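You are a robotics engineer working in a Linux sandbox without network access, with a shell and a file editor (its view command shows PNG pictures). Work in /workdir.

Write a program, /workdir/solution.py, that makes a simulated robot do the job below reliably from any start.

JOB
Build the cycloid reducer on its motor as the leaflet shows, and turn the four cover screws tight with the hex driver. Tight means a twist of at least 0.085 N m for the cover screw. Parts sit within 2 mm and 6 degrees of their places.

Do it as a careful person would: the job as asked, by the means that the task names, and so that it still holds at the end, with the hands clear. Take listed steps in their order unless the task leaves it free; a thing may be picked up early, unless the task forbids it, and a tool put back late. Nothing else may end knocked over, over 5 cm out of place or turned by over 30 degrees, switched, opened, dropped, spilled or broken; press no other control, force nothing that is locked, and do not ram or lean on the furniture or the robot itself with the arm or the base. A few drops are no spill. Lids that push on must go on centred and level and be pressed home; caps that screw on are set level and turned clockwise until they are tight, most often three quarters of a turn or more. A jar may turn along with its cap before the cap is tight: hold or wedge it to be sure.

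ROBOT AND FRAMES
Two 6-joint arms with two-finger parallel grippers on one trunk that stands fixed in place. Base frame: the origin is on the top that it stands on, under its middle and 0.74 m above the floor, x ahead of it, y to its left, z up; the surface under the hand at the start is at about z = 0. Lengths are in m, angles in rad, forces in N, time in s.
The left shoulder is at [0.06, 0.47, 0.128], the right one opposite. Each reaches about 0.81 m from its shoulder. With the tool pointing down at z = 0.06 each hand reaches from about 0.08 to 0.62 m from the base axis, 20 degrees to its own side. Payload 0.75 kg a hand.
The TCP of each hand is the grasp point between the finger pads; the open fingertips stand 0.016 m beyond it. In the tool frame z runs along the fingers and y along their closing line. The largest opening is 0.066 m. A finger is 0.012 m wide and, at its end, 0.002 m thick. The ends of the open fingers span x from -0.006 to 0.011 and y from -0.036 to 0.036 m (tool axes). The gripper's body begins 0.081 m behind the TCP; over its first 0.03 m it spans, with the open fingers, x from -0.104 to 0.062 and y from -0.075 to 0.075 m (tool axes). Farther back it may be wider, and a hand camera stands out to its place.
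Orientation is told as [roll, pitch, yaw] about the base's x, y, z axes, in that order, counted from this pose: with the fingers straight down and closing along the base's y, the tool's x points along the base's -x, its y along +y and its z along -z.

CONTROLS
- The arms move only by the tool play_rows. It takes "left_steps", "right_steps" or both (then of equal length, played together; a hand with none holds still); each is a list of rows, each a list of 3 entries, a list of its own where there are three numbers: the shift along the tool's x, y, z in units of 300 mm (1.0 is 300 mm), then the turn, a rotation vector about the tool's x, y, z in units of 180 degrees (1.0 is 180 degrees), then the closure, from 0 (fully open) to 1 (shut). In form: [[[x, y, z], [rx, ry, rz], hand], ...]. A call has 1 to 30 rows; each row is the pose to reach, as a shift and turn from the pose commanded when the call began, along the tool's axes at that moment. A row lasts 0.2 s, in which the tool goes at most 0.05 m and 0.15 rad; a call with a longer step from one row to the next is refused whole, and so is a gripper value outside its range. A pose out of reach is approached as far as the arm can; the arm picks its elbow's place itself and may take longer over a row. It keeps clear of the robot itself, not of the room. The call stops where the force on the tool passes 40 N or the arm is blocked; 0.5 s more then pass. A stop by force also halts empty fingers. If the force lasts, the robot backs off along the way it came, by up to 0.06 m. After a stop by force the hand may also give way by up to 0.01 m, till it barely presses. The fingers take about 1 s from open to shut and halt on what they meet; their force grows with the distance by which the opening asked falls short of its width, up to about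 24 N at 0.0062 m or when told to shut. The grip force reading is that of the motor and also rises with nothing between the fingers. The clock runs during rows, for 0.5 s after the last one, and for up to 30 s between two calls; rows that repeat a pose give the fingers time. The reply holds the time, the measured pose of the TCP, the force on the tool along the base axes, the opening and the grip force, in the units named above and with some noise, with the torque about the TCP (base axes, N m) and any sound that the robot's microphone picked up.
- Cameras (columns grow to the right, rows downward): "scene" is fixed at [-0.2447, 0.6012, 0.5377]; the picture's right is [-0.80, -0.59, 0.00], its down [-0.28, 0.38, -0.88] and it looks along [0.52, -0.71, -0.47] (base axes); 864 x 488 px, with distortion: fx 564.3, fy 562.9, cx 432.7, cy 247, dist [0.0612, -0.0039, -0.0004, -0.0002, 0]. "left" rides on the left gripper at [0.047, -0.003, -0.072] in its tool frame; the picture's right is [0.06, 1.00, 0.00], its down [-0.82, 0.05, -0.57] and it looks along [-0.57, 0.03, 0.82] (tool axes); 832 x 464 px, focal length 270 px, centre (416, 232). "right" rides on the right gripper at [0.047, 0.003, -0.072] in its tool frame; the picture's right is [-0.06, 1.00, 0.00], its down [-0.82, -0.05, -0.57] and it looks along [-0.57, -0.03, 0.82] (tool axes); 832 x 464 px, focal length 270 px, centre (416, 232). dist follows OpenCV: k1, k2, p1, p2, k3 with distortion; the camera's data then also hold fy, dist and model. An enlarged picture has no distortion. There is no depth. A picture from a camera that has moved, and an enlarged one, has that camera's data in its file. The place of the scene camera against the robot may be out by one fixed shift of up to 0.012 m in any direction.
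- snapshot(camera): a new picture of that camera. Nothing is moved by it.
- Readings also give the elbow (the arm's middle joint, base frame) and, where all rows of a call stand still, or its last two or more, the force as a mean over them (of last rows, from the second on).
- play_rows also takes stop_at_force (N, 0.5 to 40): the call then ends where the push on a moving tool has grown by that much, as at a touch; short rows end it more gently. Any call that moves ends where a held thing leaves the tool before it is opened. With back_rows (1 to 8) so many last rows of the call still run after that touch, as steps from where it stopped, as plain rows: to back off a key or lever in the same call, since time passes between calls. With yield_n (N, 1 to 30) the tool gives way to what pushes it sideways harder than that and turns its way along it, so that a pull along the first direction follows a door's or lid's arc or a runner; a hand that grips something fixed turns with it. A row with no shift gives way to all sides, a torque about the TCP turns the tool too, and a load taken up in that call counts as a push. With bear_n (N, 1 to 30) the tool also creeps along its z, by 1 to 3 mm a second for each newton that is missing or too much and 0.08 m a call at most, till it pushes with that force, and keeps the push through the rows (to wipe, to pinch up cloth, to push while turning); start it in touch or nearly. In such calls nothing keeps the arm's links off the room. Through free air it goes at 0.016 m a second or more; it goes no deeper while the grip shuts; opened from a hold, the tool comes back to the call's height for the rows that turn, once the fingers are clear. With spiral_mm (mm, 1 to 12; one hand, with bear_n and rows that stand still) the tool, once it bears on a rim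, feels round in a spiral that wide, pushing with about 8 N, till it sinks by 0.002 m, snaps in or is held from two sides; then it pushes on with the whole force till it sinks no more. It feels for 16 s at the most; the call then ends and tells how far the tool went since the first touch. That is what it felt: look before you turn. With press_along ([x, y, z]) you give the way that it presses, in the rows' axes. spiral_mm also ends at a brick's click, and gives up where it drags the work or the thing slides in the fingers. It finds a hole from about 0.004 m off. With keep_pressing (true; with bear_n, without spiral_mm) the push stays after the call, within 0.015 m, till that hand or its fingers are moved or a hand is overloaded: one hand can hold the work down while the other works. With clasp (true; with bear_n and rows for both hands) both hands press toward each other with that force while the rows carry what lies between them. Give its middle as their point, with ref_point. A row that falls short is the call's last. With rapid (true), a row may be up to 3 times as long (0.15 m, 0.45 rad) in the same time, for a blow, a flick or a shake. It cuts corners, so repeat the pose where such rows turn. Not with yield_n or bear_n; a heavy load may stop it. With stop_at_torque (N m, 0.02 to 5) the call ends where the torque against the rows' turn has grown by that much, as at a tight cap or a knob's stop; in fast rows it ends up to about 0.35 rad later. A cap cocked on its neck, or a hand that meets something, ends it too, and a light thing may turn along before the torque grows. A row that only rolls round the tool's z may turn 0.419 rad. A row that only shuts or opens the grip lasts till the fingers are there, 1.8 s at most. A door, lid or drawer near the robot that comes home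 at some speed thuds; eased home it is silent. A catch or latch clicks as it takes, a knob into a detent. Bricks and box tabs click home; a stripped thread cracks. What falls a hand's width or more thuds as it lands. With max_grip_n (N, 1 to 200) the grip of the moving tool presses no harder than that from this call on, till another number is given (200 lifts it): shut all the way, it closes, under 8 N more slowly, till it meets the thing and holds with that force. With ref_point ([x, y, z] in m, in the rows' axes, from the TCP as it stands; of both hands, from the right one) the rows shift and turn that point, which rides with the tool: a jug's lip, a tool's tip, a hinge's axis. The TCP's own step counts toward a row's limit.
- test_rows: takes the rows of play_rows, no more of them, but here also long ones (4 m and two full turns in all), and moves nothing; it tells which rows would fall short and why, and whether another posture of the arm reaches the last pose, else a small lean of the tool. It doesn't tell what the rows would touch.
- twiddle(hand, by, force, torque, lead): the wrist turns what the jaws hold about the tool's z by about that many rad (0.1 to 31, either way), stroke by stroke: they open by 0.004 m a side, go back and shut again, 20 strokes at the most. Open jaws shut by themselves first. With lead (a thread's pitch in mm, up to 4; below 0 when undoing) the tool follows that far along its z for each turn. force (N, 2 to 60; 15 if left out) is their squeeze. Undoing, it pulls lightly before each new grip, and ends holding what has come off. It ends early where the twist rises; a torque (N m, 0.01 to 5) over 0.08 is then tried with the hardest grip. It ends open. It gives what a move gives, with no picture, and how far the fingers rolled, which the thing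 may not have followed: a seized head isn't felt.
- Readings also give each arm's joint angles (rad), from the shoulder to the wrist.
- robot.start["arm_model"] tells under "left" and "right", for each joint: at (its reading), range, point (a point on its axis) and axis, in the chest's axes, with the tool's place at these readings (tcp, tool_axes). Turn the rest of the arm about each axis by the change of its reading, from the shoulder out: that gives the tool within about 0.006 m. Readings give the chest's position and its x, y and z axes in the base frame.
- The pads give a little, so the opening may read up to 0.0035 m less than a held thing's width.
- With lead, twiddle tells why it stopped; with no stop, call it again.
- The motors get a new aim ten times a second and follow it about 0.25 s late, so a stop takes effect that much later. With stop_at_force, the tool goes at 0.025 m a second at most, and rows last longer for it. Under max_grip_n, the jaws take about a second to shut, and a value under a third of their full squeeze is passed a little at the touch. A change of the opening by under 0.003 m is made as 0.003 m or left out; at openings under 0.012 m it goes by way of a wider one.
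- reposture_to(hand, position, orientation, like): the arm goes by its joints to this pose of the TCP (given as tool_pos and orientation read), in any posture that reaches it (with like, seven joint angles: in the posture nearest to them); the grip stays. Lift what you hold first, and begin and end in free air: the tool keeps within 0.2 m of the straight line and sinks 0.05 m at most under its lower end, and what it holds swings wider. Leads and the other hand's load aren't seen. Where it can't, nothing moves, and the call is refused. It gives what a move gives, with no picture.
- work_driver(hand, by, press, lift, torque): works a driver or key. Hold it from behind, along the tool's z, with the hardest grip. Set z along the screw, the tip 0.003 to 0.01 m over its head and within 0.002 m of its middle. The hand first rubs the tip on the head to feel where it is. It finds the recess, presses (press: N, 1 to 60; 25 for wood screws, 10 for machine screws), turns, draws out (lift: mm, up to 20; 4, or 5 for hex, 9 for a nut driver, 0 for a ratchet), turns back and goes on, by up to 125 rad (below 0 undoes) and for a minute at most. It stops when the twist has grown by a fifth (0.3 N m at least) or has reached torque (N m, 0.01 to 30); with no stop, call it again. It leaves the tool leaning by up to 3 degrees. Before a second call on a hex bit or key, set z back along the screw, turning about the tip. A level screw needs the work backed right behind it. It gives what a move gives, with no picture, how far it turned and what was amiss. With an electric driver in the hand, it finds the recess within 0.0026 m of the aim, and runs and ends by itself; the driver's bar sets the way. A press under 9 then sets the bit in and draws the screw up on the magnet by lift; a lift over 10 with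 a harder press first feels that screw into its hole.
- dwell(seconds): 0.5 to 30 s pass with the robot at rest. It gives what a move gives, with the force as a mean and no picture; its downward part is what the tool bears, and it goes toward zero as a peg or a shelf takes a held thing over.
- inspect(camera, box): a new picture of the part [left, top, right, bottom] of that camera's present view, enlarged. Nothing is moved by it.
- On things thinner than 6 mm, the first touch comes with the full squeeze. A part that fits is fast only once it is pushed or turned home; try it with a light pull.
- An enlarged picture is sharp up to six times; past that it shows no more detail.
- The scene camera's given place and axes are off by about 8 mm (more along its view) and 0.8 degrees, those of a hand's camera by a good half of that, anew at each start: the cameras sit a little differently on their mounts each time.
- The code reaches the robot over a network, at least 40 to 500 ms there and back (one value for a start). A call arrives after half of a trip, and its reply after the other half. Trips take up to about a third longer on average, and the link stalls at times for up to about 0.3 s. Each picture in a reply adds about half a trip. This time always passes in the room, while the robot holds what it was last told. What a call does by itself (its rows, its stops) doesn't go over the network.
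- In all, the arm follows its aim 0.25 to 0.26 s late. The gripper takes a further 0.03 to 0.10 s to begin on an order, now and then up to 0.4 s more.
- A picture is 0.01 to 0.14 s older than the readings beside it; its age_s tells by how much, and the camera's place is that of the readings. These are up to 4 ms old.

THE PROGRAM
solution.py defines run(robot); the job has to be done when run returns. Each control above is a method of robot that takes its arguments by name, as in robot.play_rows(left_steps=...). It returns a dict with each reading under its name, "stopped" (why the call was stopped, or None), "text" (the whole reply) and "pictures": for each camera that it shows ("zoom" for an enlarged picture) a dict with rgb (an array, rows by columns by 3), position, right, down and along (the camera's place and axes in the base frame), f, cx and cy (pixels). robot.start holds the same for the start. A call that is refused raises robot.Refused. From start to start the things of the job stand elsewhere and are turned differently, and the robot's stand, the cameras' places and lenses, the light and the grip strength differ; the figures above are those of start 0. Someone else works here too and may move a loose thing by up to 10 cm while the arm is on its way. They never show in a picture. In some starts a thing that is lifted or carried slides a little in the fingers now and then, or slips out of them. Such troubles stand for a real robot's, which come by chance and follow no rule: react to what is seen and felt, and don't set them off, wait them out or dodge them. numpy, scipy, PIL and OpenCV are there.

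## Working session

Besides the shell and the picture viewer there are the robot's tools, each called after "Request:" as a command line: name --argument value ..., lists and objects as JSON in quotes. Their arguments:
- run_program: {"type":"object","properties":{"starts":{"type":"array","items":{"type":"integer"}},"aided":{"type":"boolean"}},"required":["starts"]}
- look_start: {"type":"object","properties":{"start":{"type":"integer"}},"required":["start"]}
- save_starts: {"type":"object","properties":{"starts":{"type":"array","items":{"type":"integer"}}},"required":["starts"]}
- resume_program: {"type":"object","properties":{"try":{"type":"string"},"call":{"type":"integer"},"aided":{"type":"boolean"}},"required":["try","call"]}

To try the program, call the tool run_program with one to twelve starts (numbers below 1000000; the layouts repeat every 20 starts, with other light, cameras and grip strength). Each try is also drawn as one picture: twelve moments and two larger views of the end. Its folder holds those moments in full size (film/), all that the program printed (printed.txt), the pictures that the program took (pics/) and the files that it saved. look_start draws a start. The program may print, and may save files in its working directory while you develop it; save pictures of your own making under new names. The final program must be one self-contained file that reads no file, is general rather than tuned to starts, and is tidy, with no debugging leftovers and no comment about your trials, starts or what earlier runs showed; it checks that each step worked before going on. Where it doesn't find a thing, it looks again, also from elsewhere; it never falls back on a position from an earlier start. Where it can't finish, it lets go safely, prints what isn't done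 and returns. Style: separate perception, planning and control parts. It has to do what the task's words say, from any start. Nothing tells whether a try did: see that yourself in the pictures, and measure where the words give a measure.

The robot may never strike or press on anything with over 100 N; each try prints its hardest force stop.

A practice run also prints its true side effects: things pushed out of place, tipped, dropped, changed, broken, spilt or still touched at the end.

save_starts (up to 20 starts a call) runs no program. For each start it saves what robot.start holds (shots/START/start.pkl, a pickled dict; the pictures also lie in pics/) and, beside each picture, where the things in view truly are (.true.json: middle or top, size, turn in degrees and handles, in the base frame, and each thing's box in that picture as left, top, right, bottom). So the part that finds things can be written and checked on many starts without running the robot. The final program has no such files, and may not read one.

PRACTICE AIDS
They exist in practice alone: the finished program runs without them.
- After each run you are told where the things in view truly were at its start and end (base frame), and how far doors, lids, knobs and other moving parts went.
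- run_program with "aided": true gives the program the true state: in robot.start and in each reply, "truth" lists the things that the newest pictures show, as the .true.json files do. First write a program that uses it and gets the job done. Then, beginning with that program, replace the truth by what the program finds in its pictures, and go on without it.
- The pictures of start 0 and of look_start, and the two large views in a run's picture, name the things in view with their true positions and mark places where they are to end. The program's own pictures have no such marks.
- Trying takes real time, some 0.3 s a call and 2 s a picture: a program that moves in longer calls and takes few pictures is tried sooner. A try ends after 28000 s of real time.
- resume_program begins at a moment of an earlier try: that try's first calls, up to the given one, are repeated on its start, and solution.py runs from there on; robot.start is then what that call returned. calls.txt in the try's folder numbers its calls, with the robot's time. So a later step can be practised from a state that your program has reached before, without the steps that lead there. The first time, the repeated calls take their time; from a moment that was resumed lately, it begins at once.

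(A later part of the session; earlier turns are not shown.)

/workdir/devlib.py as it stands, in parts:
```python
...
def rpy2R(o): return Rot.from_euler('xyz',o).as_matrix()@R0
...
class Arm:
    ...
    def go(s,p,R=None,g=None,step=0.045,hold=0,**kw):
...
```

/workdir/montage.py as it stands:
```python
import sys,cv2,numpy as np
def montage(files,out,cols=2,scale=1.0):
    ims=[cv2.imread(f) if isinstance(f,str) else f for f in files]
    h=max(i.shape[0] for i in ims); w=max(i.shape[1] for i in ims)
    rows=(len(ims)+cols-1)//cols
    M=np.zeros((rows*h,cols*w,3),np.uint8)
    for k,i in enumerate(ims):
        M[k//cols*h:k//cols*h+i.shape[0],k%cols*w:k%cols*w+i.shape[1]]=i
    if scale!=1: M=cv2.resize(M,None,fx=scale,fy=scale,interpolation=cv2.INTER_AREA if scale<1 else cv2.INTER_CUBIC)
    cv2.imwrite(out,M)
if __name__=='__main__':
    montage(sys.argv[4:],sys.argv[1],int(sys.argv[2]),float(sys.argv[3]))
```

```bash
cd /workdir; d=$(ls -d runs/* | tail -1); echo $d; cat $d/printed.txt; ls $d/pics | head -30
```

```text
runs/003_start1
/workdir/runs/003_start1
left go [0.3  0.2  0.25] err [-1.5  2.4 -3.3] [ 0.92  0.4  -0.29] F [-4.2  5.7 -3.7] w 0.066 None t 1.8 real 0.9 []
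time: 1.8
left_tool_pos: [0.2985, 0.2024, 0.2467]
left_orientation: [0.016, 0.007, -0.005]
left_force: [-4.2, 5.7, -3.7]
left_torque: [0.14, 0.26, -0.02]
left_grip_width: 0.066
left_gripper_force: 0.1
left_joint angles: [0.845, 0.009, 0.0, 1.497, -0.003, 1.651, 0.84]
left_elbow: [0.1009, 0.423, 0.4269]
right_tool_pos: [0.3006, -0.4697, 0.3247]
right_orientation: [0.0, 0.01, 0.0]
right_force: [0.3, -0.5, 0.6]
right_torque: [-0.03, 0.05, -0.01]
right_grip_width: 0.066
right_gripper_force: 0.1
right_joint angles: [0.002, -0.333, 0.0, 1.587, 0.0, 1.901, 0.002]
right_elbow: [0.0181, -0.47, 0.431]
left joints allow a turn about the tool's z of: [3.84, -2.094]
chest position: [0.0, 0.0, 0.1279]
chest axes: [[1.0, 0.0, 0.0], [0.0, 1.0, 0.0], [0.0, 0.0, 1.0]]
['stopped', 'text', 'time', 'left_tool_pos', 'left_orientation', 'left_force', 'left_torque', 'left_grip_width', 'left_gripper_force', 'left_joint angles', 'left_elbow', 'right_tool_pos', 'right_orientation', 'right_force', 'right_torque', 'right_grip_width', 'right_gripper_force', 'right_joint angles', 'right_elbow', "left joints allow a turn about the tool's z of", 'chest position', 'chest axes', 'truth', 'pictures']
left go [0.33 0.06 0.16] err [ 0.3  0.8 -3.9] [ 1.09  0.4  -0.23] F [-7.   9.6 -3.4] w 0.066 None t 3.1 real 0.7 []
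real 0.5298752784729004 ['stopped', 'text', '2.00 times; it has an f, cx and cy of its own', 'truth', 'pictures']
left go [0.31 0.06 0.13] err [  2.8  -2.3 -11.6] [ 1.84  0.68 -0.3 ] F [  8.1 -14.2   0.1] w 0.066 None t 4.0 real 0.4 []
real 0.4423987865447998 ['stopped', 'text', '2.00 times; it has an f, cx and cy of its own', 'truth', 'pictures']
left go [0.311 0.06  0.13 ] err [  2.   -2.4 -11.8] [ 1.72  0.68 -0.18] F [  7.9 -14.    0.5] w 0.066 None t 4.9 real 0.4 []
left go [0.312 0.06  0.13 ] err [  1.   -2.3 -11.7] [ 1.61  0.63 -0.18] F [  8.3 -12.9   0.5] w 0.066 None t 5.6 real 0.4 []
left go [0.313 0.06  0.13 ] err [  0.   -2.2 -11.7] [ 1.61  0.63 -0.18] F [  7.  -12.9   0.7] w 0.066 None t 6.4 real 0.6 []
left go [0.314 0.06  0.13 ] err [ -0.2  -1.1 -11.9] [ 1.72  0.69 -0.07] F [  8.  -13.6   2.1] w 0.066 None t 7.2 real 0.4 []
left go [0.315 0.06  0.13 ] err [  0.   -0.6 -11.8] [ 1.6   0.63 -0.07] F [ 4.8 -8.5  0.2] w 0.066 None t 7.9 real 0.4 []
left go [0.316 0.06  0.13 ] err [ -0.6  -0.3 -11.6] [ 1.6   0.63 -0.07] F [ 4.3 -6.1 -1.1] w 0.066 None t 8.7 real 0.4 []
left go [0.317 0.06  0.13 ] err [ -0.7   0.3 -11.6] [ 1.6   0.63 -0.07] F [-0.5 -0.4 -2.9] w 0.066 None t 9.5 real 0.4 []
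left go [0.318 0.06  0.13 ] err [ -1.    0.6 -11.6] [ 1.6   0.63 -0.07] F [ 1.2 -1.7 -2.1] w 0.066 None t 10.3 real 0.4 []
left go [0.317 0.06  0.13 ] err [  0.1   0.6 -11.4] [ 1.6   0.63 -0.07] F [ 2.1 -2.9 -0.7] w 0.066 None t 11.0 real 0.4 []
left go [0.316 0.06  0.13 ] err [  1.1   0.6 -11.3] [ 1.49  0.57 -0.12] F [ 5.5 -9.5  0. ] w 0.066 None t 11.8 real 0.6 []
left go [0.315 0.06  0.13 ] err [  2.    0.7 -11.3] [ 1.49  0.57 -0.12] F [  8.3 -12.1   1.8] w 0.066 None t 12.6 real 0.4 []
left go [0.314 0.06  0.13 ] err [  3.    0.8 -11.2] [ 1.49  0.57 -0.12] F [  6.7 -11.7   1.7] w 0.066 None t 13.3 real 0.4 []
left go [0.313 0.06  0.13 ] err [  2.8   0.4 -12. ] [ 1.6   0.57 -0.12] F [  8.7 -12.6   0.7] w 0.066 None t 14.1 real 0.4 []
left go [0.312 0.06  0.13 ] err [  2.1   1.1 -11.9] [ 1.72  0.57 -0.12] F [  8.7 -13.2   0.3] w 0.066 None t 14.9 real 0.4 []
left go [0.311 0.06  0.13 ] err [  1.9   1.4 -12.3] [ 1.72  0.57 -0.12] F [  7.  -11.1   0.6] w 0.066 None t 15.7 real 0.4 []
left go [0.31 0.06 0.13] err [  1.8   1.3 -12.1] [ 1.72  0.57 -0.01] F [  7.4 -12.4   1.3] w 0.066 None t 16.6 real 0.4 []
left go [0.31  0.06  0.131] err [  1.5   1.2 -13. ] [ 1.72  0.57 -0.01] F [ 5.6 -9.5 -1.9] w 0.066 None t 17.4 real 0.6 []
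left go [0.31  0.06  0.132] err [  1.1   1.1 -13.9] [ 1.72  0.57 -0.01] F [ 1.9 -2.2 -3.4] w 0.066 None t 18.1 real 0.4 []
left go [0.31  0.06  0.133] err [  0.9   1.8 -14.4] [ 1.78  0.69 -0.01] F [ 1.2  0.1 -4.7] w 0.066 None t 18.9 real 0.4 []
left go [0.31  0.06  0.134] err [  1.    1.7 -15.1] [ 1.78  0.69 -0.01] F [ 2.2 -2.6 -4.5] w 0.066 None t 19.7 real 0.4 []
left go [0.31  0.06  0.135] err [  0.7   2.3 -16. ] [ 1.89  0.8  -0.01] F [ 1.4 -0.8 -4.6] w 0.066 None t 20.4 real 0.4 []
left go [0.31  0.06  0.136] err [  0.6   2.3 -15.5] [ 2.01  0.8  -0.01] F [ 1.3  0.2 -5.9] w 0.066 None t 21.2 real 0.4 []
left go [0.31  0.06  0.135] err [  0.7   2.2 -14.2] [ 2.01  0.8  -0.01] F [ 0.9 -1.5 -4. ] w 0.066 None t 22.0 real 0.4 []
left go [0.31  0.06  0.134] err [  0.5   2.  -13. ] [ 1.89  0.8  -0.01] F [ 3.  -5.1 -0.9] w 0.066 None t 22.7 real 0.7 []
left go [0.31  0.06  0.133] err [  0.7   1.8 -11.8] [ 1.78  0.69 -0.01] F [ 4.1 -5.4 -1. ] w 0.066 None t 23.5 real 0.4 []
left go [0.31  0.06  0.132] err [  1.2   1.5 -10.6] [ 1.72  0.57 -0.12] F [ 3.6 -4.6 -0.5] w 0.066 None t 24.3 real 0.4 []
left go [0.31  0.06  0.131] err [ 1.4  1.2 -9.5] [ 1.6   0.57 -0.12] F [ 2.6 -4.2 -1.5] w 0.066 None t 25.1 real 0.4 []
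left go [0.31 0.06 0.13] err [ 1.8  0.1 -8.4] [ 1.32  0.4  -0.12] F [ 5.  -7.9  1.8] w 0.066 None t 25.8 real 0.4 []
taken
['stopped', 'text', 'taken', 'truth', 'pictures']
time: 27.5
left_tool_pos: [0.3118, 0.0601, 0.1214]
left_orientation: [0.023, 0.007, -0.002]
left_force: [6.1, -9.6, 2.0]
left_mean force: [6.1, -9.9, 2.35]
left_torque: [0.21, 0.17, 0.01]
left_grip_width: 0.066
left_gripper_force: 0.1
left_joint angles: [1.023, 0.471, 0.0, 1.258, -0.005, 1.435, 1.021]
left_elbow: [0.1589, 0.309, 0.3679]
right_tool_pos: [0.3007, -0.4698, 0.3246]
right_orientation: [0.0, 0.01, -0.002]
right_force: [-0.6, 0.3, 0.8]
right_mean force: [0.01, 0.2, -0.09]
right_torque: [-0.01, 0.03, -0.02]
right_grip_width: 0.066
right_gripper_force: 0.1
right_joint angles: [0.0, -0.333, 0.0, 1.587, 0.0, 1.901, 0.002]
right_elbow: [0.0181, -0.47, 0.431]
chest position: [0.0, 0.0, 0.1279]
chest axes: [[1.0, 0.0, 0.0], [0.0, 1.0, 0.0], [0.0, 0.0, 1.0]]
{'stopped': None, 'text': 'every row is in reach', 'every row is in reach': '', 'truth': [{'name': 'ring roller', 'centre': [0.106, 0.341, 0.008], 'size': [0.014, 0.013, 0.016], 'yaw': -65.0, 'tilt': 0, 'foot_top_z': [0.0, 0.016]}, {'name': 'ring roller', 'centre': [0.3, 0.196, 0.008], 'size': [0.014, 0.013, 0.016], 'yaw': 143.0, 'tilt': 0, 'foot_top_z': [0.0, 0.016]}, {'name': 'ring roller', 'centre': [0.121, 0.119, 0.008], 'size': [0.014, 0.013, 0.016], 'yaw': 72.0, 'tilt': 0, 'foot_top_z': [0.0, 0.016]}, {'name': 'ring roller', 'centre': [0.175, 0.146, 0.008], 'size': [0.014, 0.013, 0.016], 'yaw': -127.0, 'tilt': 0, 'foot_top_z': [0.0, 0.016]}, {'name': 'ring roller', 'centre': [0.389, 0.178, 0.008], 'size': [0.014, 0.013, 0.016], 'yaw': 81.0, 'tilt': 0, 'foot_top_z': [0.0, 0.016]}, {'name': 'ring roller', 'centre': [0.285, -0.041, 0.008], 'size':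 [0.014, 0.013, 0.016], 'yaw': -165.0, 'tilt': 0, 'foot_top_z': [0.0, 0.016]}, {'name': 'ring roller', 'centre': [0.39, 0.3, 0.008], 'size': [0.014, 0.013, 0.016], 'yaw': 36.0, 'tilt': 0, 'foot_top_z': [0.0, 0.016]}, {'name': 'eccentric cam', 'centre': [0.129, 0.072, 0.009], 'size': [0.024, 0.024, 0.017], 'yaw': 150.0, 'tilt': 0, 'foot_top_z': [0.0, 0.017]}, {'name': 'cycloid disc', 'centre': [0.037, 0.204, 0.009], 'size': [0.072, 0.079, 0.017], 'yaw': -173.0, 'tilt': 0, 'foot_top_z': [0.0, 0.017]}, {'name': 'output flange', 'centre': [0.221, 0.356, 0.025], 'size': [0.06, 0.06, 0.05], 'yaw': 56.0, 'tilt': 0, 'foot_top_z': [0.0, 0.05]}, {'name': 'output bearing', 'centre': [0.353, -0.18, 0.006], 'size': [0.042, 0.042, 0.012], 'yaw': 85.0, 'tilt': 0, 'foot_top_z': [0.0, 0.012]}, {'name': 'reducer cover', 'centre': [0.37, -0.313, 0.01], 'size': [0.125, 0.125, 0.02], 'yaw': -113.0, 'tilt': 0, 'foot_top_z': [0.0, 0.02]}, {'name': 'cover screw', 'centre': [0.093, -0.04, 0.004], 'size': [0.01, 0.01, 0.022], 'yaw': -166.0, 'tilt': 81, 'foot_top_z': [-0.004, 0.012]}, {'name': 'cover screw', 'centre': [0.196, -0.077, 0.004], 'size': [0.01, 0.01, 0.022], 'yaw': -14.0, 'tilt': 81, 'foot_top_z': [-0.004, 0.012]}, {'name': 'cover screw', 'centre': [0.171, -0.219, 0.004], 'size': [0.01, 0.01, 0.022], 'yaw': -72.0, 'tilt': 81, 'foot_top_z': [-0.004, 0.012]}, {'name': 'cover screw', 'centre': [0.378, 0.037, 0.004], 'size': [0.01, 0.01, 0.022], 'yaw': 63.0, 'tilt': 81, 'foot_top_z': [-0.003, 0.011]}], 'pictures': {}}
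000_left.json
000_left.png
000_right.json
000_right.png
000_scene.json
000_scene.png
003_zoom.json
003_zoom.png
005_zoom.json
005_zoom.png
038_left.json
038_left.png
```

```bash
cd /workdir; d=runs/003_start1; python3 montage.py v/a.png 2 1 $d/pics/003_zoom.png $d/pics/005_zoom.png $d/pics/038_left.png $d/pics/000_right.png; cat $d/pics/005_zoom.json; cat $d/pics/038_left.json
```

```text
{"position": [0.2659, 0.054, 0.1892], "right": [-0.0549, 0.998, 0.0303], "down": [0.8242, 0.0282, 0.5657], "along": [0.5637, 0.056, -0.8241], "f": 539.1, "cx": 416.0, "cy": 464.0, "age_s": 0.044}{"position": [0.2643, 0.0567, 0.1921], "right": [-0.0582, 0.998, 0.0226], "down": [0.8208, 0.0349, 0.5701], "along": [0.5682, 0.0517, -0.8213], "f": 269.6, "cx": 416.0, "cy": 232.0, "age_s": 0.038}
```

View /workdir/v/a.png

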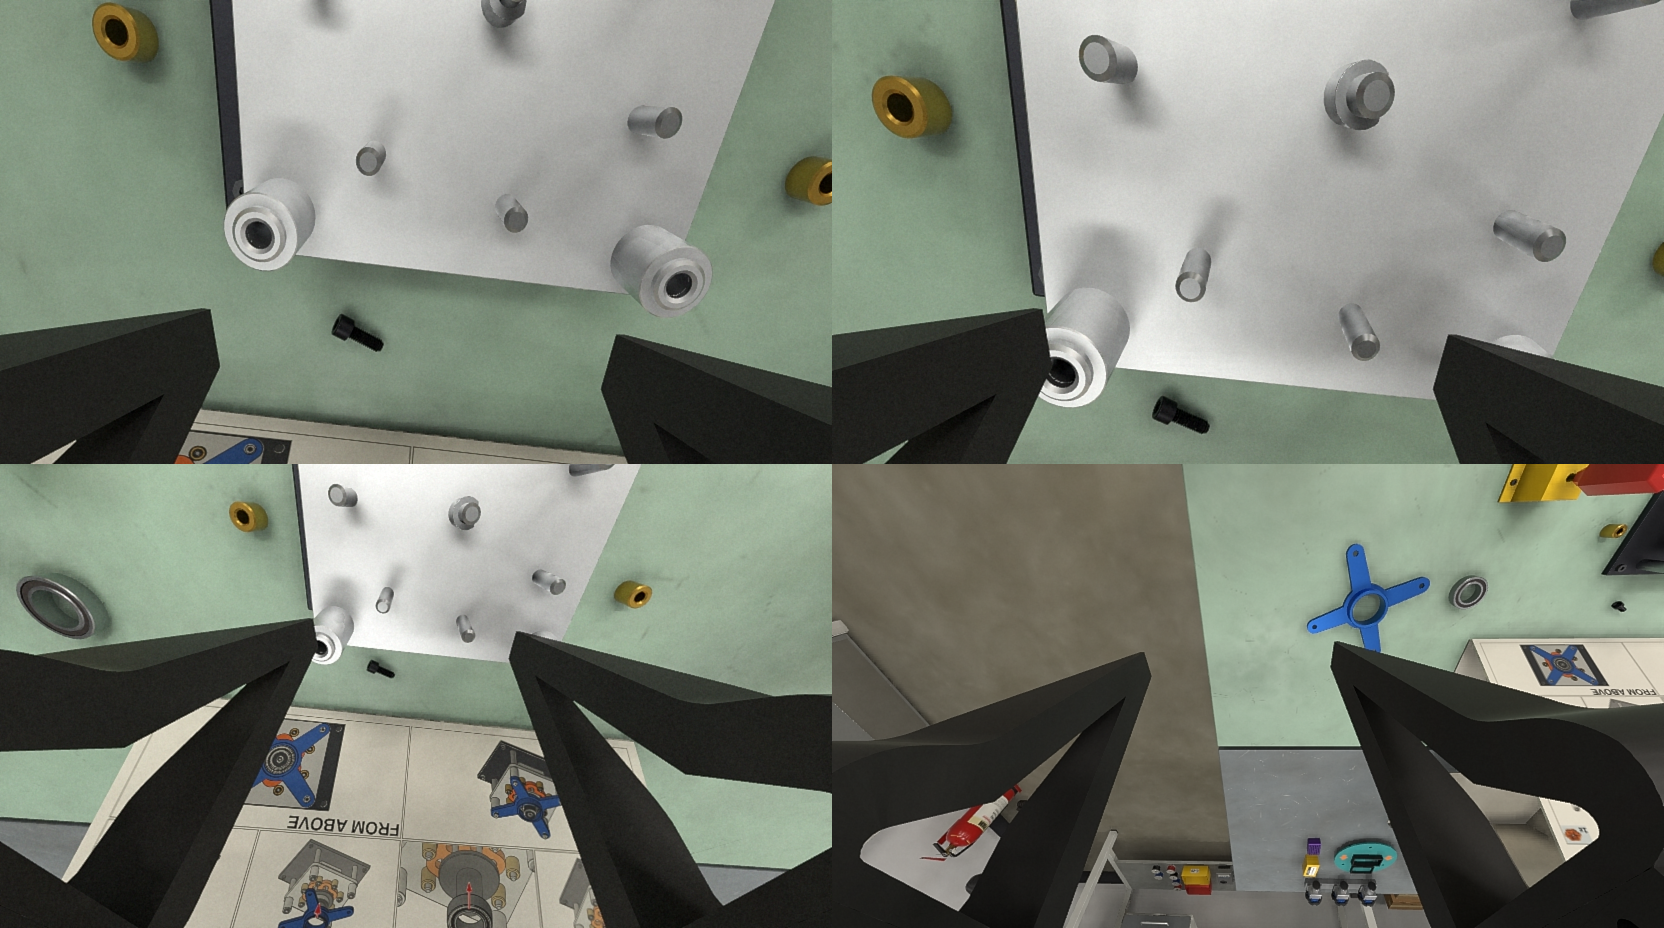

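View /workdir/runs/003_start1/film.png

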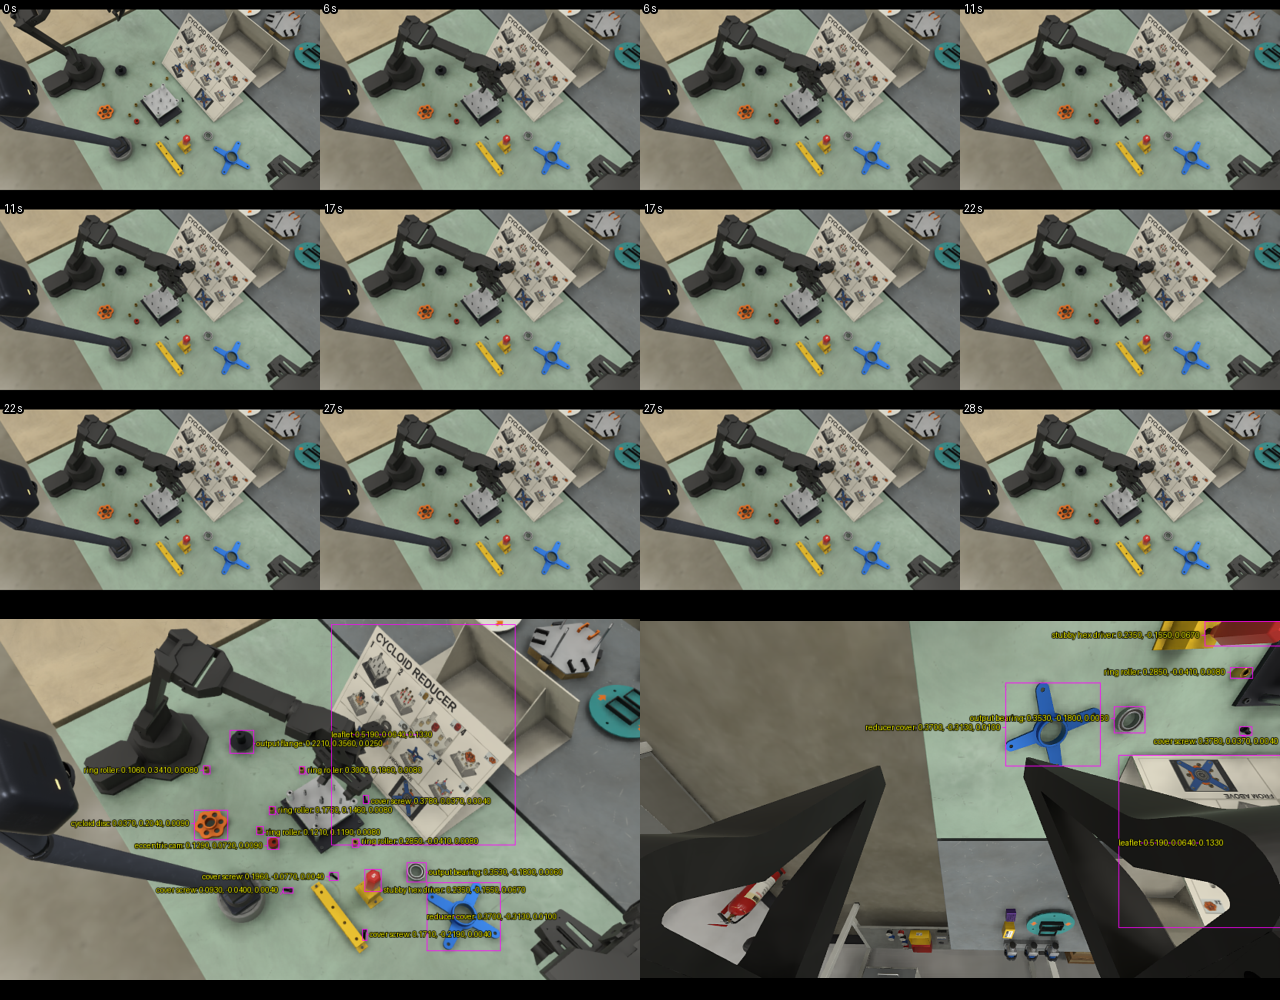

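```bash
cd /workdir; cat >> devlib.py <<'E'
def proj(pic,P):
    d=np.atleast_2d(P)-pic['position']
    x=d@pic['right'];y=d@pic['down'];z=d@pic['along']
    u=x/z;v=y/z
    if 'dist' in pic:
        k=pic['dist'];r2=u*u+v*v;s=1+k[0]*r2+k[1]*r2*r2
        u,v=u*s+2*k[2]*u*v+k[3]*(r2+2*u*u),v*s+k[2]*(r2+2*v*v)+2*k[3]*u*v
    return np.c_[pic['cx']+pic['f']*u,pic['cy']+pic.get('fy',pic['f'])*v]
def zoom(robot,cam,c,z):
    W,H=(864,488) if cam=='scene' else (832,464)
    w,h=W/z/2,H/z/2
    x=np.clip(c[0],w,W-w);y=np.clip(c[1],h,H-h)
    return robot.inspect(camera=cam,box=[float(x-w),float(y-h),float(x+w),float(y+h)])['pictures']['zoom']
def truth(r,name): return [t for t in r['truth'] if name in t['name']]
def save(name,pic):
    cv2.imwrite(name+'.png',pic['rgb'][...,::-1]); pickle.dump(pic,open(name+'.pkl','wb'))
E
cat > solution.py <<'E'
import sys,os
sys.path.insert(0,'/workdir')
from devlib import *
def run(robot):
    L=Arm(robot,'left'); Rr=Arm(robot,'right')
    S=robot.start
    sc=S['pictures']['scene']
    def look(A,P,yaw,pitch,dist,name,z):
        # camera at dist from P, P seen 110px above the middle
        R=rpy2R([0,pitch,yaw]) 
        ray=np.array([-0.22,0,0.975])
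        p=np.array(P)-R@(ray*dist+[0.047,0,-0.072])
        A.go(p+[0,0,0.008],R,hold=1)
        s=robot.snapshot(camera=A.side)['pictures'][A.side]; save(name+'_full',s)
        save(name,zoom(robot,A.side,proj(s,P)[0],z))
    for n,A,yaws,dist,z in [('flange',L,[0,-1.2],0.17,3),('disc',L,[0,-1.2],0.135,2.2),('cam',L,[0,-1.2],0.13,4),('roller',L,[0,-1.2],0.13,4.5),('bearing',Rr,[0,1.2],0.13,3),('reducer cover',Rr,[0,1.2],0.16,1.7),('screw',Rr,[0,1.2],0.12,4)]:
        t=truth(S,n)[0]
        if n=='screw': t=truth(S,n)[1]
        print(t)
        A.go([A.cp[0],A.cp[1],0.2]); A.go([t['centre'][0],t['centre'][1],0.2])
        for i,y in enumerate(yaws):
            look(A,t['centre'],y,0,dist,n.split()[-1]+str(i),z)
        A.go([A.cp[0],A.cp[1],0.2])
    Rr.go([0.3,-0.47,0.25],rpy2R([0,0,0]))
    L.go([0.2,0.3,0.22],rpy2R([0,0,0]))
    M=[0.275,0.062,0.075]
    for i,(yaw,pitch) in enumerate([(0,0),(-0.8,0),(-1.57,0),(-1.57,-0.3),(-0.8,-0.4)]):
        L.go([L.cp[0],L.cp[1],0.22])
        look(L,M,yaw,pitch,0.19,'motor%d'%i,1.6)
E
```

```text
(no output)
```

Request:
run_program --starts '[1]' --aided true

```text
start 1: the program ran to its end; ended at 82 s after 85 calls; force stops 0; side effects: none; picture: runs/004_start1/film.png
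truly, at the start (base frame, m): ring roller middle [0.106, 0.341, 0.008], turned -65.0 degrees; ring roller middle [0.3, 0.196, 0.008], turned 143.0 degrees; ring roller middle [0.121, 0.119, 0.008], turned 72.0 degrees; ring roller middle [0.175, 0.146, 0.008], turned -127.0 degrees; ring roller middle [0.389, 0.178, 0.008], turned 81.0 degrees; ring roller middle [0.285, -0.041, 0.008], turned -165.0 degrees; ring roller middle [0.39, 0.3, 0.008], turned 36.0 degrees; eccentric cam middle [0.129, 0.072, 0.009], turned 150.0 degrees; cycloid disc middle [0.037, 0.204, 0.009], turned -173.0 degrees; output flange middle [0.221, 0.356, 0.025], turned 56.0 degrees; output bearing middle [0.353, -0.18, 0.006], turned 85.0 degrees; reducer cover middle [0.37, -0.313, 0.01], turned -113.0 degrees; cover screw middle [0.093, -0.04, 0.004], turned -166.0 degrees; cover screw middle [0.196, -0.077, 0.004], turned -14.0 degrees; cover screw middle [0.171, -0.219, 0.004], turned -72.0 degrees; cover screw middle [0.378, 0.037, 0.004], turned 63.0 degrees
truly, at the end (base frame, m): ring roller middle [0.106, 0.341, 0.008], turned -65.0 degrees; ring roller middle [0.121, 0.119, 0.008], turned 72.0 degrees; ring roller middle [0.389, 0.178, 0.008], turned 81.0 degrees; ring roller middle [0.285, -0.041, 0.008], turned -165.0 degrees; ring roller middle [0.39, 0.3, 0.008], turned 36.0 degrees; eccentric cam middle [0.129, 0.072, 0.009], turned 150.0 degrees; cycloid disc middle [0.037, 0.204, 0.009], turned -173.0 degrees; output flange middle [0.221, 0.356, 0.025], turned 56.0 degrees; output bearing middle [0.275, -0.22, 0.006], turned 81.0 degrees; reducer cover middle [0.37, -0.313, 0.01], turned -113.0 degrees; cover screw middle [0.093, -0.04, 0.004], turned -166.0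 degrees; cover screw middle [0.196, -0.077, 0.004], turned -14.0 degrees; cover screw middle [0.171, -0.219, 0.004], turned -72.0 degrees; cover screw middle [0.378, 0.037, 0.004], turned 63.0 degrees; stubby hex driver middle [0.237, -0.154, 0.067], turned -98.0 degrees; leaflet middle [0.519, 0.064, 0.133], turned -91.0 degrees
F [-1.6  0.2  0.8] w 0.066 None t 51.6 real 1.2 []
right go [ 0.3743 -0.302   0.2   ] err [ 0.4 -2.1 -8.1] [-0.99  1.25 -0.24] F [ 1.1  0.2 -4.5] w 0.066 None t 53.0 real 0.6 []
{'name': 'cover screw', 'centre': [0.196, -0.077, 0.004], 'size': [0.01, 0.01, 0.022], 'yaw': -14.0, 'tilt': 81, 'foot_top_z': [-0.004, 0.012]}
right go [ 0.3743 -0.302   0.2   ] err [ 0.4 -2.1 -7.5] [-0.99  1.25 -0.24] F [ 0.1  1.  -5.7] w 0.066 None t 53.7 real 0.4 []
right go [ 0.196 -0.077  0.2  ] err [-0.1 -1.7 -2.9] [-0.83 -0.23  0.23] F [-2.5 -9.5 -4.9] w 0.066 None t 55.7 real 1.3 []
right go [ 0.2166 -0.077   0.057 ] err [1.1 0.1 0.6] [-0.57 -0.4   0.17] F [1.  1.3 3.5] w 0.066 None t 58.3 real 1.7 []
right go [ 0.2035 -0.0578  0.057 ] err [ 1.9 -4.4 -3.5] [-0.94 -0.19 -0.34] F [-3.8 -9.2 -0.5] w 0.066 None t 61.0 real 1.6 []
right go [ 0.2035 -0.0578  0.2   ] err [  2.7  -0.2 -16.9] [-2.29  0.28 -0.45] F [ 0.   1.1 -5. ] w 0.066 None t 62.8 real 0.8 []
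right go [ 0.3  -0.47  0.25] err [-2.  -1.1 -1.3] [-0.11  0.11  0.11] F [-5.4  0.2 -4.7] w 0.066 None t 65.3 real 1.2 []
left go [0.2  0.3  0.22] err [-18.2 -13.5  23.3] [  1.1   -0.03 -14.78] F [-2.3  4.5 -3.1] w 0.066 None t 67.7 real 1.1 []
left go [0.2  0.3  0.22] err [-17.5 -13.7  24. ] [ 9.800e-01 -1.000e-02 -1.473e+01] F [-3.   4.5 -4.1] w 0.066 None t 68.5 real 0.7 []
left go [0.2802 0.062  0.1962] err [-76.7 -26.1  22.4] [  1.    -0.3  -14.49] F [-4.8 13.  -6.8] w 0.066 None t 70.5 real 1.0 []
left go [0.2802 0.062  0.22  ] err [-77.  -26.5  21.6] [  1.    -0.3  -14.38] F [-3.9 12.7 -6. ] w 0.066 None t 71.5 real 0.4 []
left go [0.2786 0.0583 0.1962] err [-76.1 -28.7  25. ] [  0.9   -0.33 -14.04] F [ 1.4 -4.4  4.9] w 0.066 None t 73.6 real 0.9 []
left go [0.2786 0.0583 0.22  ] err [-77.1 -27.6  21.9] [  0.94  -0.3  -14.16] F [-4.  12.4 -6.4] w 0.066 None t 74.5 real 0.4 []
left go [0.275  0.0568 0.1962] err [-76.7 -29.1  19.4] [  1.5   -0.07 -13.92] F [  3.9 -11.1   4.6] w 0.066 None t 76.5 real 0.8 []
left go [0.275  0.0568 0.22  ] err [-77.4 -27.1  22.4] [  0.94  -0.35 -13.92] F [-2.6 12.1 -6.9] w 0.066 None t 77.5 real 0.4 []
left go [0.275  0.0905 0.1927] err [-67.8 -29.7  18.8] [  1.52   0.09 -14.23] F [  4.2 -10.8   3.4] w 0.066 None t 78.9 real 0.6 []
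left go [0.275  0.0905 0.22  ] err [-69.2 -29.6  13.2] [  1.68   0.46 -14.12] F [-0.5  0.3 -4.7] w 0.066 None t 79.9 real 0.4 []
left go [0.2476 0.0902 0.1893] err [-68.2 -23.8  19.3] [  1.38  -0.03 -14.32] F [  2.5 -10.4   2.8] w 0.066 None t 81.8 real 0.8 []
```

```bash
cd /workdir; d=$(ls -d runs/* | tail -1); echo $d; cut -c1-170 $d/printed.txt | tail -22; python3 montage.py v/a.png 2 1 $d/{flange,disc,cam,roller}{0,1}.png;  python3 montage.py v/b.png 2 1 $d/{bearing,cover,screw}{0,1}.png; python3 montage.py v/c.png 2 1 $d/motor{0,1,2,3,4}.png
```

```text
runs/004_start1
right go [ 0.37  -0.313  0.2  ] err [ 2.4  0.7 -4.2] [-0.8   0.62 -0.35] F [9.9 4.3 2.5] w 0.066 None t 46.2 real 0.7 []
right go [ 0.3818 -0.313   0.102 ] err [0.8 0.3 4.3] [-0.11 -0.29  0.4 ] F [1.3 0.8 4.8] w 0.066 None t 48.8 real 1.2 []
right go [ 0.3743 -0.302   0.102 ] err [ 1.6 -0.9  1.2] [-0.31 -0.   -0.29] F [-1.6  0.2  0.8] w 0.066 None t 51.6 real 1.2 []
right go [ 0.3743 -0.302   0.2   ] err [ 0.4 -2.1 -8.1] [-0.99  1.25 -0.24] F [ 1.1  0.2 -4.5] w 0.066 None t 53.0 real 0.6 []
{'name': 'cover screw', 'centre': [0.196, -0.077, 0.004], 'size': [0.01, 0.01, 0.022], 'yaw': -14.0, 'tilt': 81, 'foot_top_z': [-0.004, 0.012]}
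right go [ 0.3743 -0.302   0.2   ] err [ 0.4 -2.1 -7.5] [-0.99  1.25 -0.24] F [ 0.1  1.  -5.7] w 0.066 None t 53.7 real 0.4 []
right go [ 0.196 -0.077  0.2  ] err [-0.1 -1.7 -2.9] [-0.83 -0.23  0.23] F [-2.5 -9.5 -4.9] w 0.066 None t 55.7 real 1.3 []
right go [ 0.2166 -0.077   0.057 ] err [1.1 0.1 0.6] [-0.57 -0.4   0.17] F [1.  1.3 3.5] w 0.066 None t 58.3 real 1.7 []
right go [ 0.2035 -0.0578  0.057 ] err [ 1.9 -4.4 -3.5] [-0.94 -0.19 -0.34] F [-3.8 -9.2 -0.5] w 0.066 None t 61.0 real 1.6 []
right go [ 0.2035 -0.0578  0.2   ] err [  2.7  -0.2 -16.9] [-2.29  0.28 -0.45] F [ 0.   1.1 -5. ] w 0.066 None t 62.8 real 0.8 []
right go [ 0.3  -0.47  0.25] err [-2.  -1.1 -1.3] [-0.11  0.11  0.11] F [-5.4  0.2 -4.7] w 0.066 None t 65.3 real 1.2 []
left go [0.2  0.3  0.22] err [-18.2 -13.5  23.3] [  1.1   -0.03 -14.78] F [-2.3  4.5 -3.1] w 0.066 None t 67.7 real 1.1 []
left go [0.2  0.3  0.22] err [-17.5 -13.7  24. ] [ 9.800e-01 -1.000e-02 -1.473e+01] F [-3.   4.5 -4.1] w 0.066 None t 68.5 real 0.7 []
left go [0.2802 0.062  0.1962] err [-76.7 -26.1  22.4] [  1.    -0.3  -14.49] F [-4.8 13.  -6.8] w 0.066 None t 70.5 real 1.0 []
left go [0.2802 0.062  0.22  ] err [-77.  -26.5  21.6] [  1.    -0.3  -14.38] F [-3.9 12.7 -6. ] w 0.066 None t 71.5 real 0.4 []
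left go [0.2786 0.0583 0.1962] err [-76.1 -28.7  25. ] [  0.9   -0.33 -14.04] F [ 1.4 -4.4  4.9] w 0.066 None t 73.6 real 0.9 []
left go [0.2786 0.0583 0.22  ] err [-77.1 -27.6  21.9] [  0.94  -0.3  -14.16] F [-4.  12.4 -6.4] w 0.066 None t 74.5 real 0.4 []
left go [0.275  0.0568 0.1962] err [-76.7 -29.1  19.4] [  1.5   -0.07 -13.92] F [  3.9 -11.1   4.6] w 0.066 None t 76.5 real 0.8 []
left go [0.275  0.0568 0.22  ] err [-77.4 -27.1  22.4] [  0.94  -0.35 -13.92] F [-2.6 12.1 -6.9] w 0.066 None t 77.5 real 0.4 []
left go [0.275  0.0905 0.1927] err [-67.8 -29.7  18.8] [  1.52   0.09 -14.23] F [  4.2 -10.8   3.4] w 0.066 None t 78.9 real 0.6 []
left go [0.275  0.0905 0.22  ] err [-69.2 -29.6  13.2] [  1.68   0.46 -14.12] F [-0.5  0.3 -4.7] w 0.066 None t 79.9 real 0.4 []
left go [0.2476 0.0902 0.1893] err [-68.2 -23.8  19.3] [  1.38  -0.03 -14.32] F [  2.5 -10.4   2.8] w 0.066 None t 81.8 real 0.8 []
```

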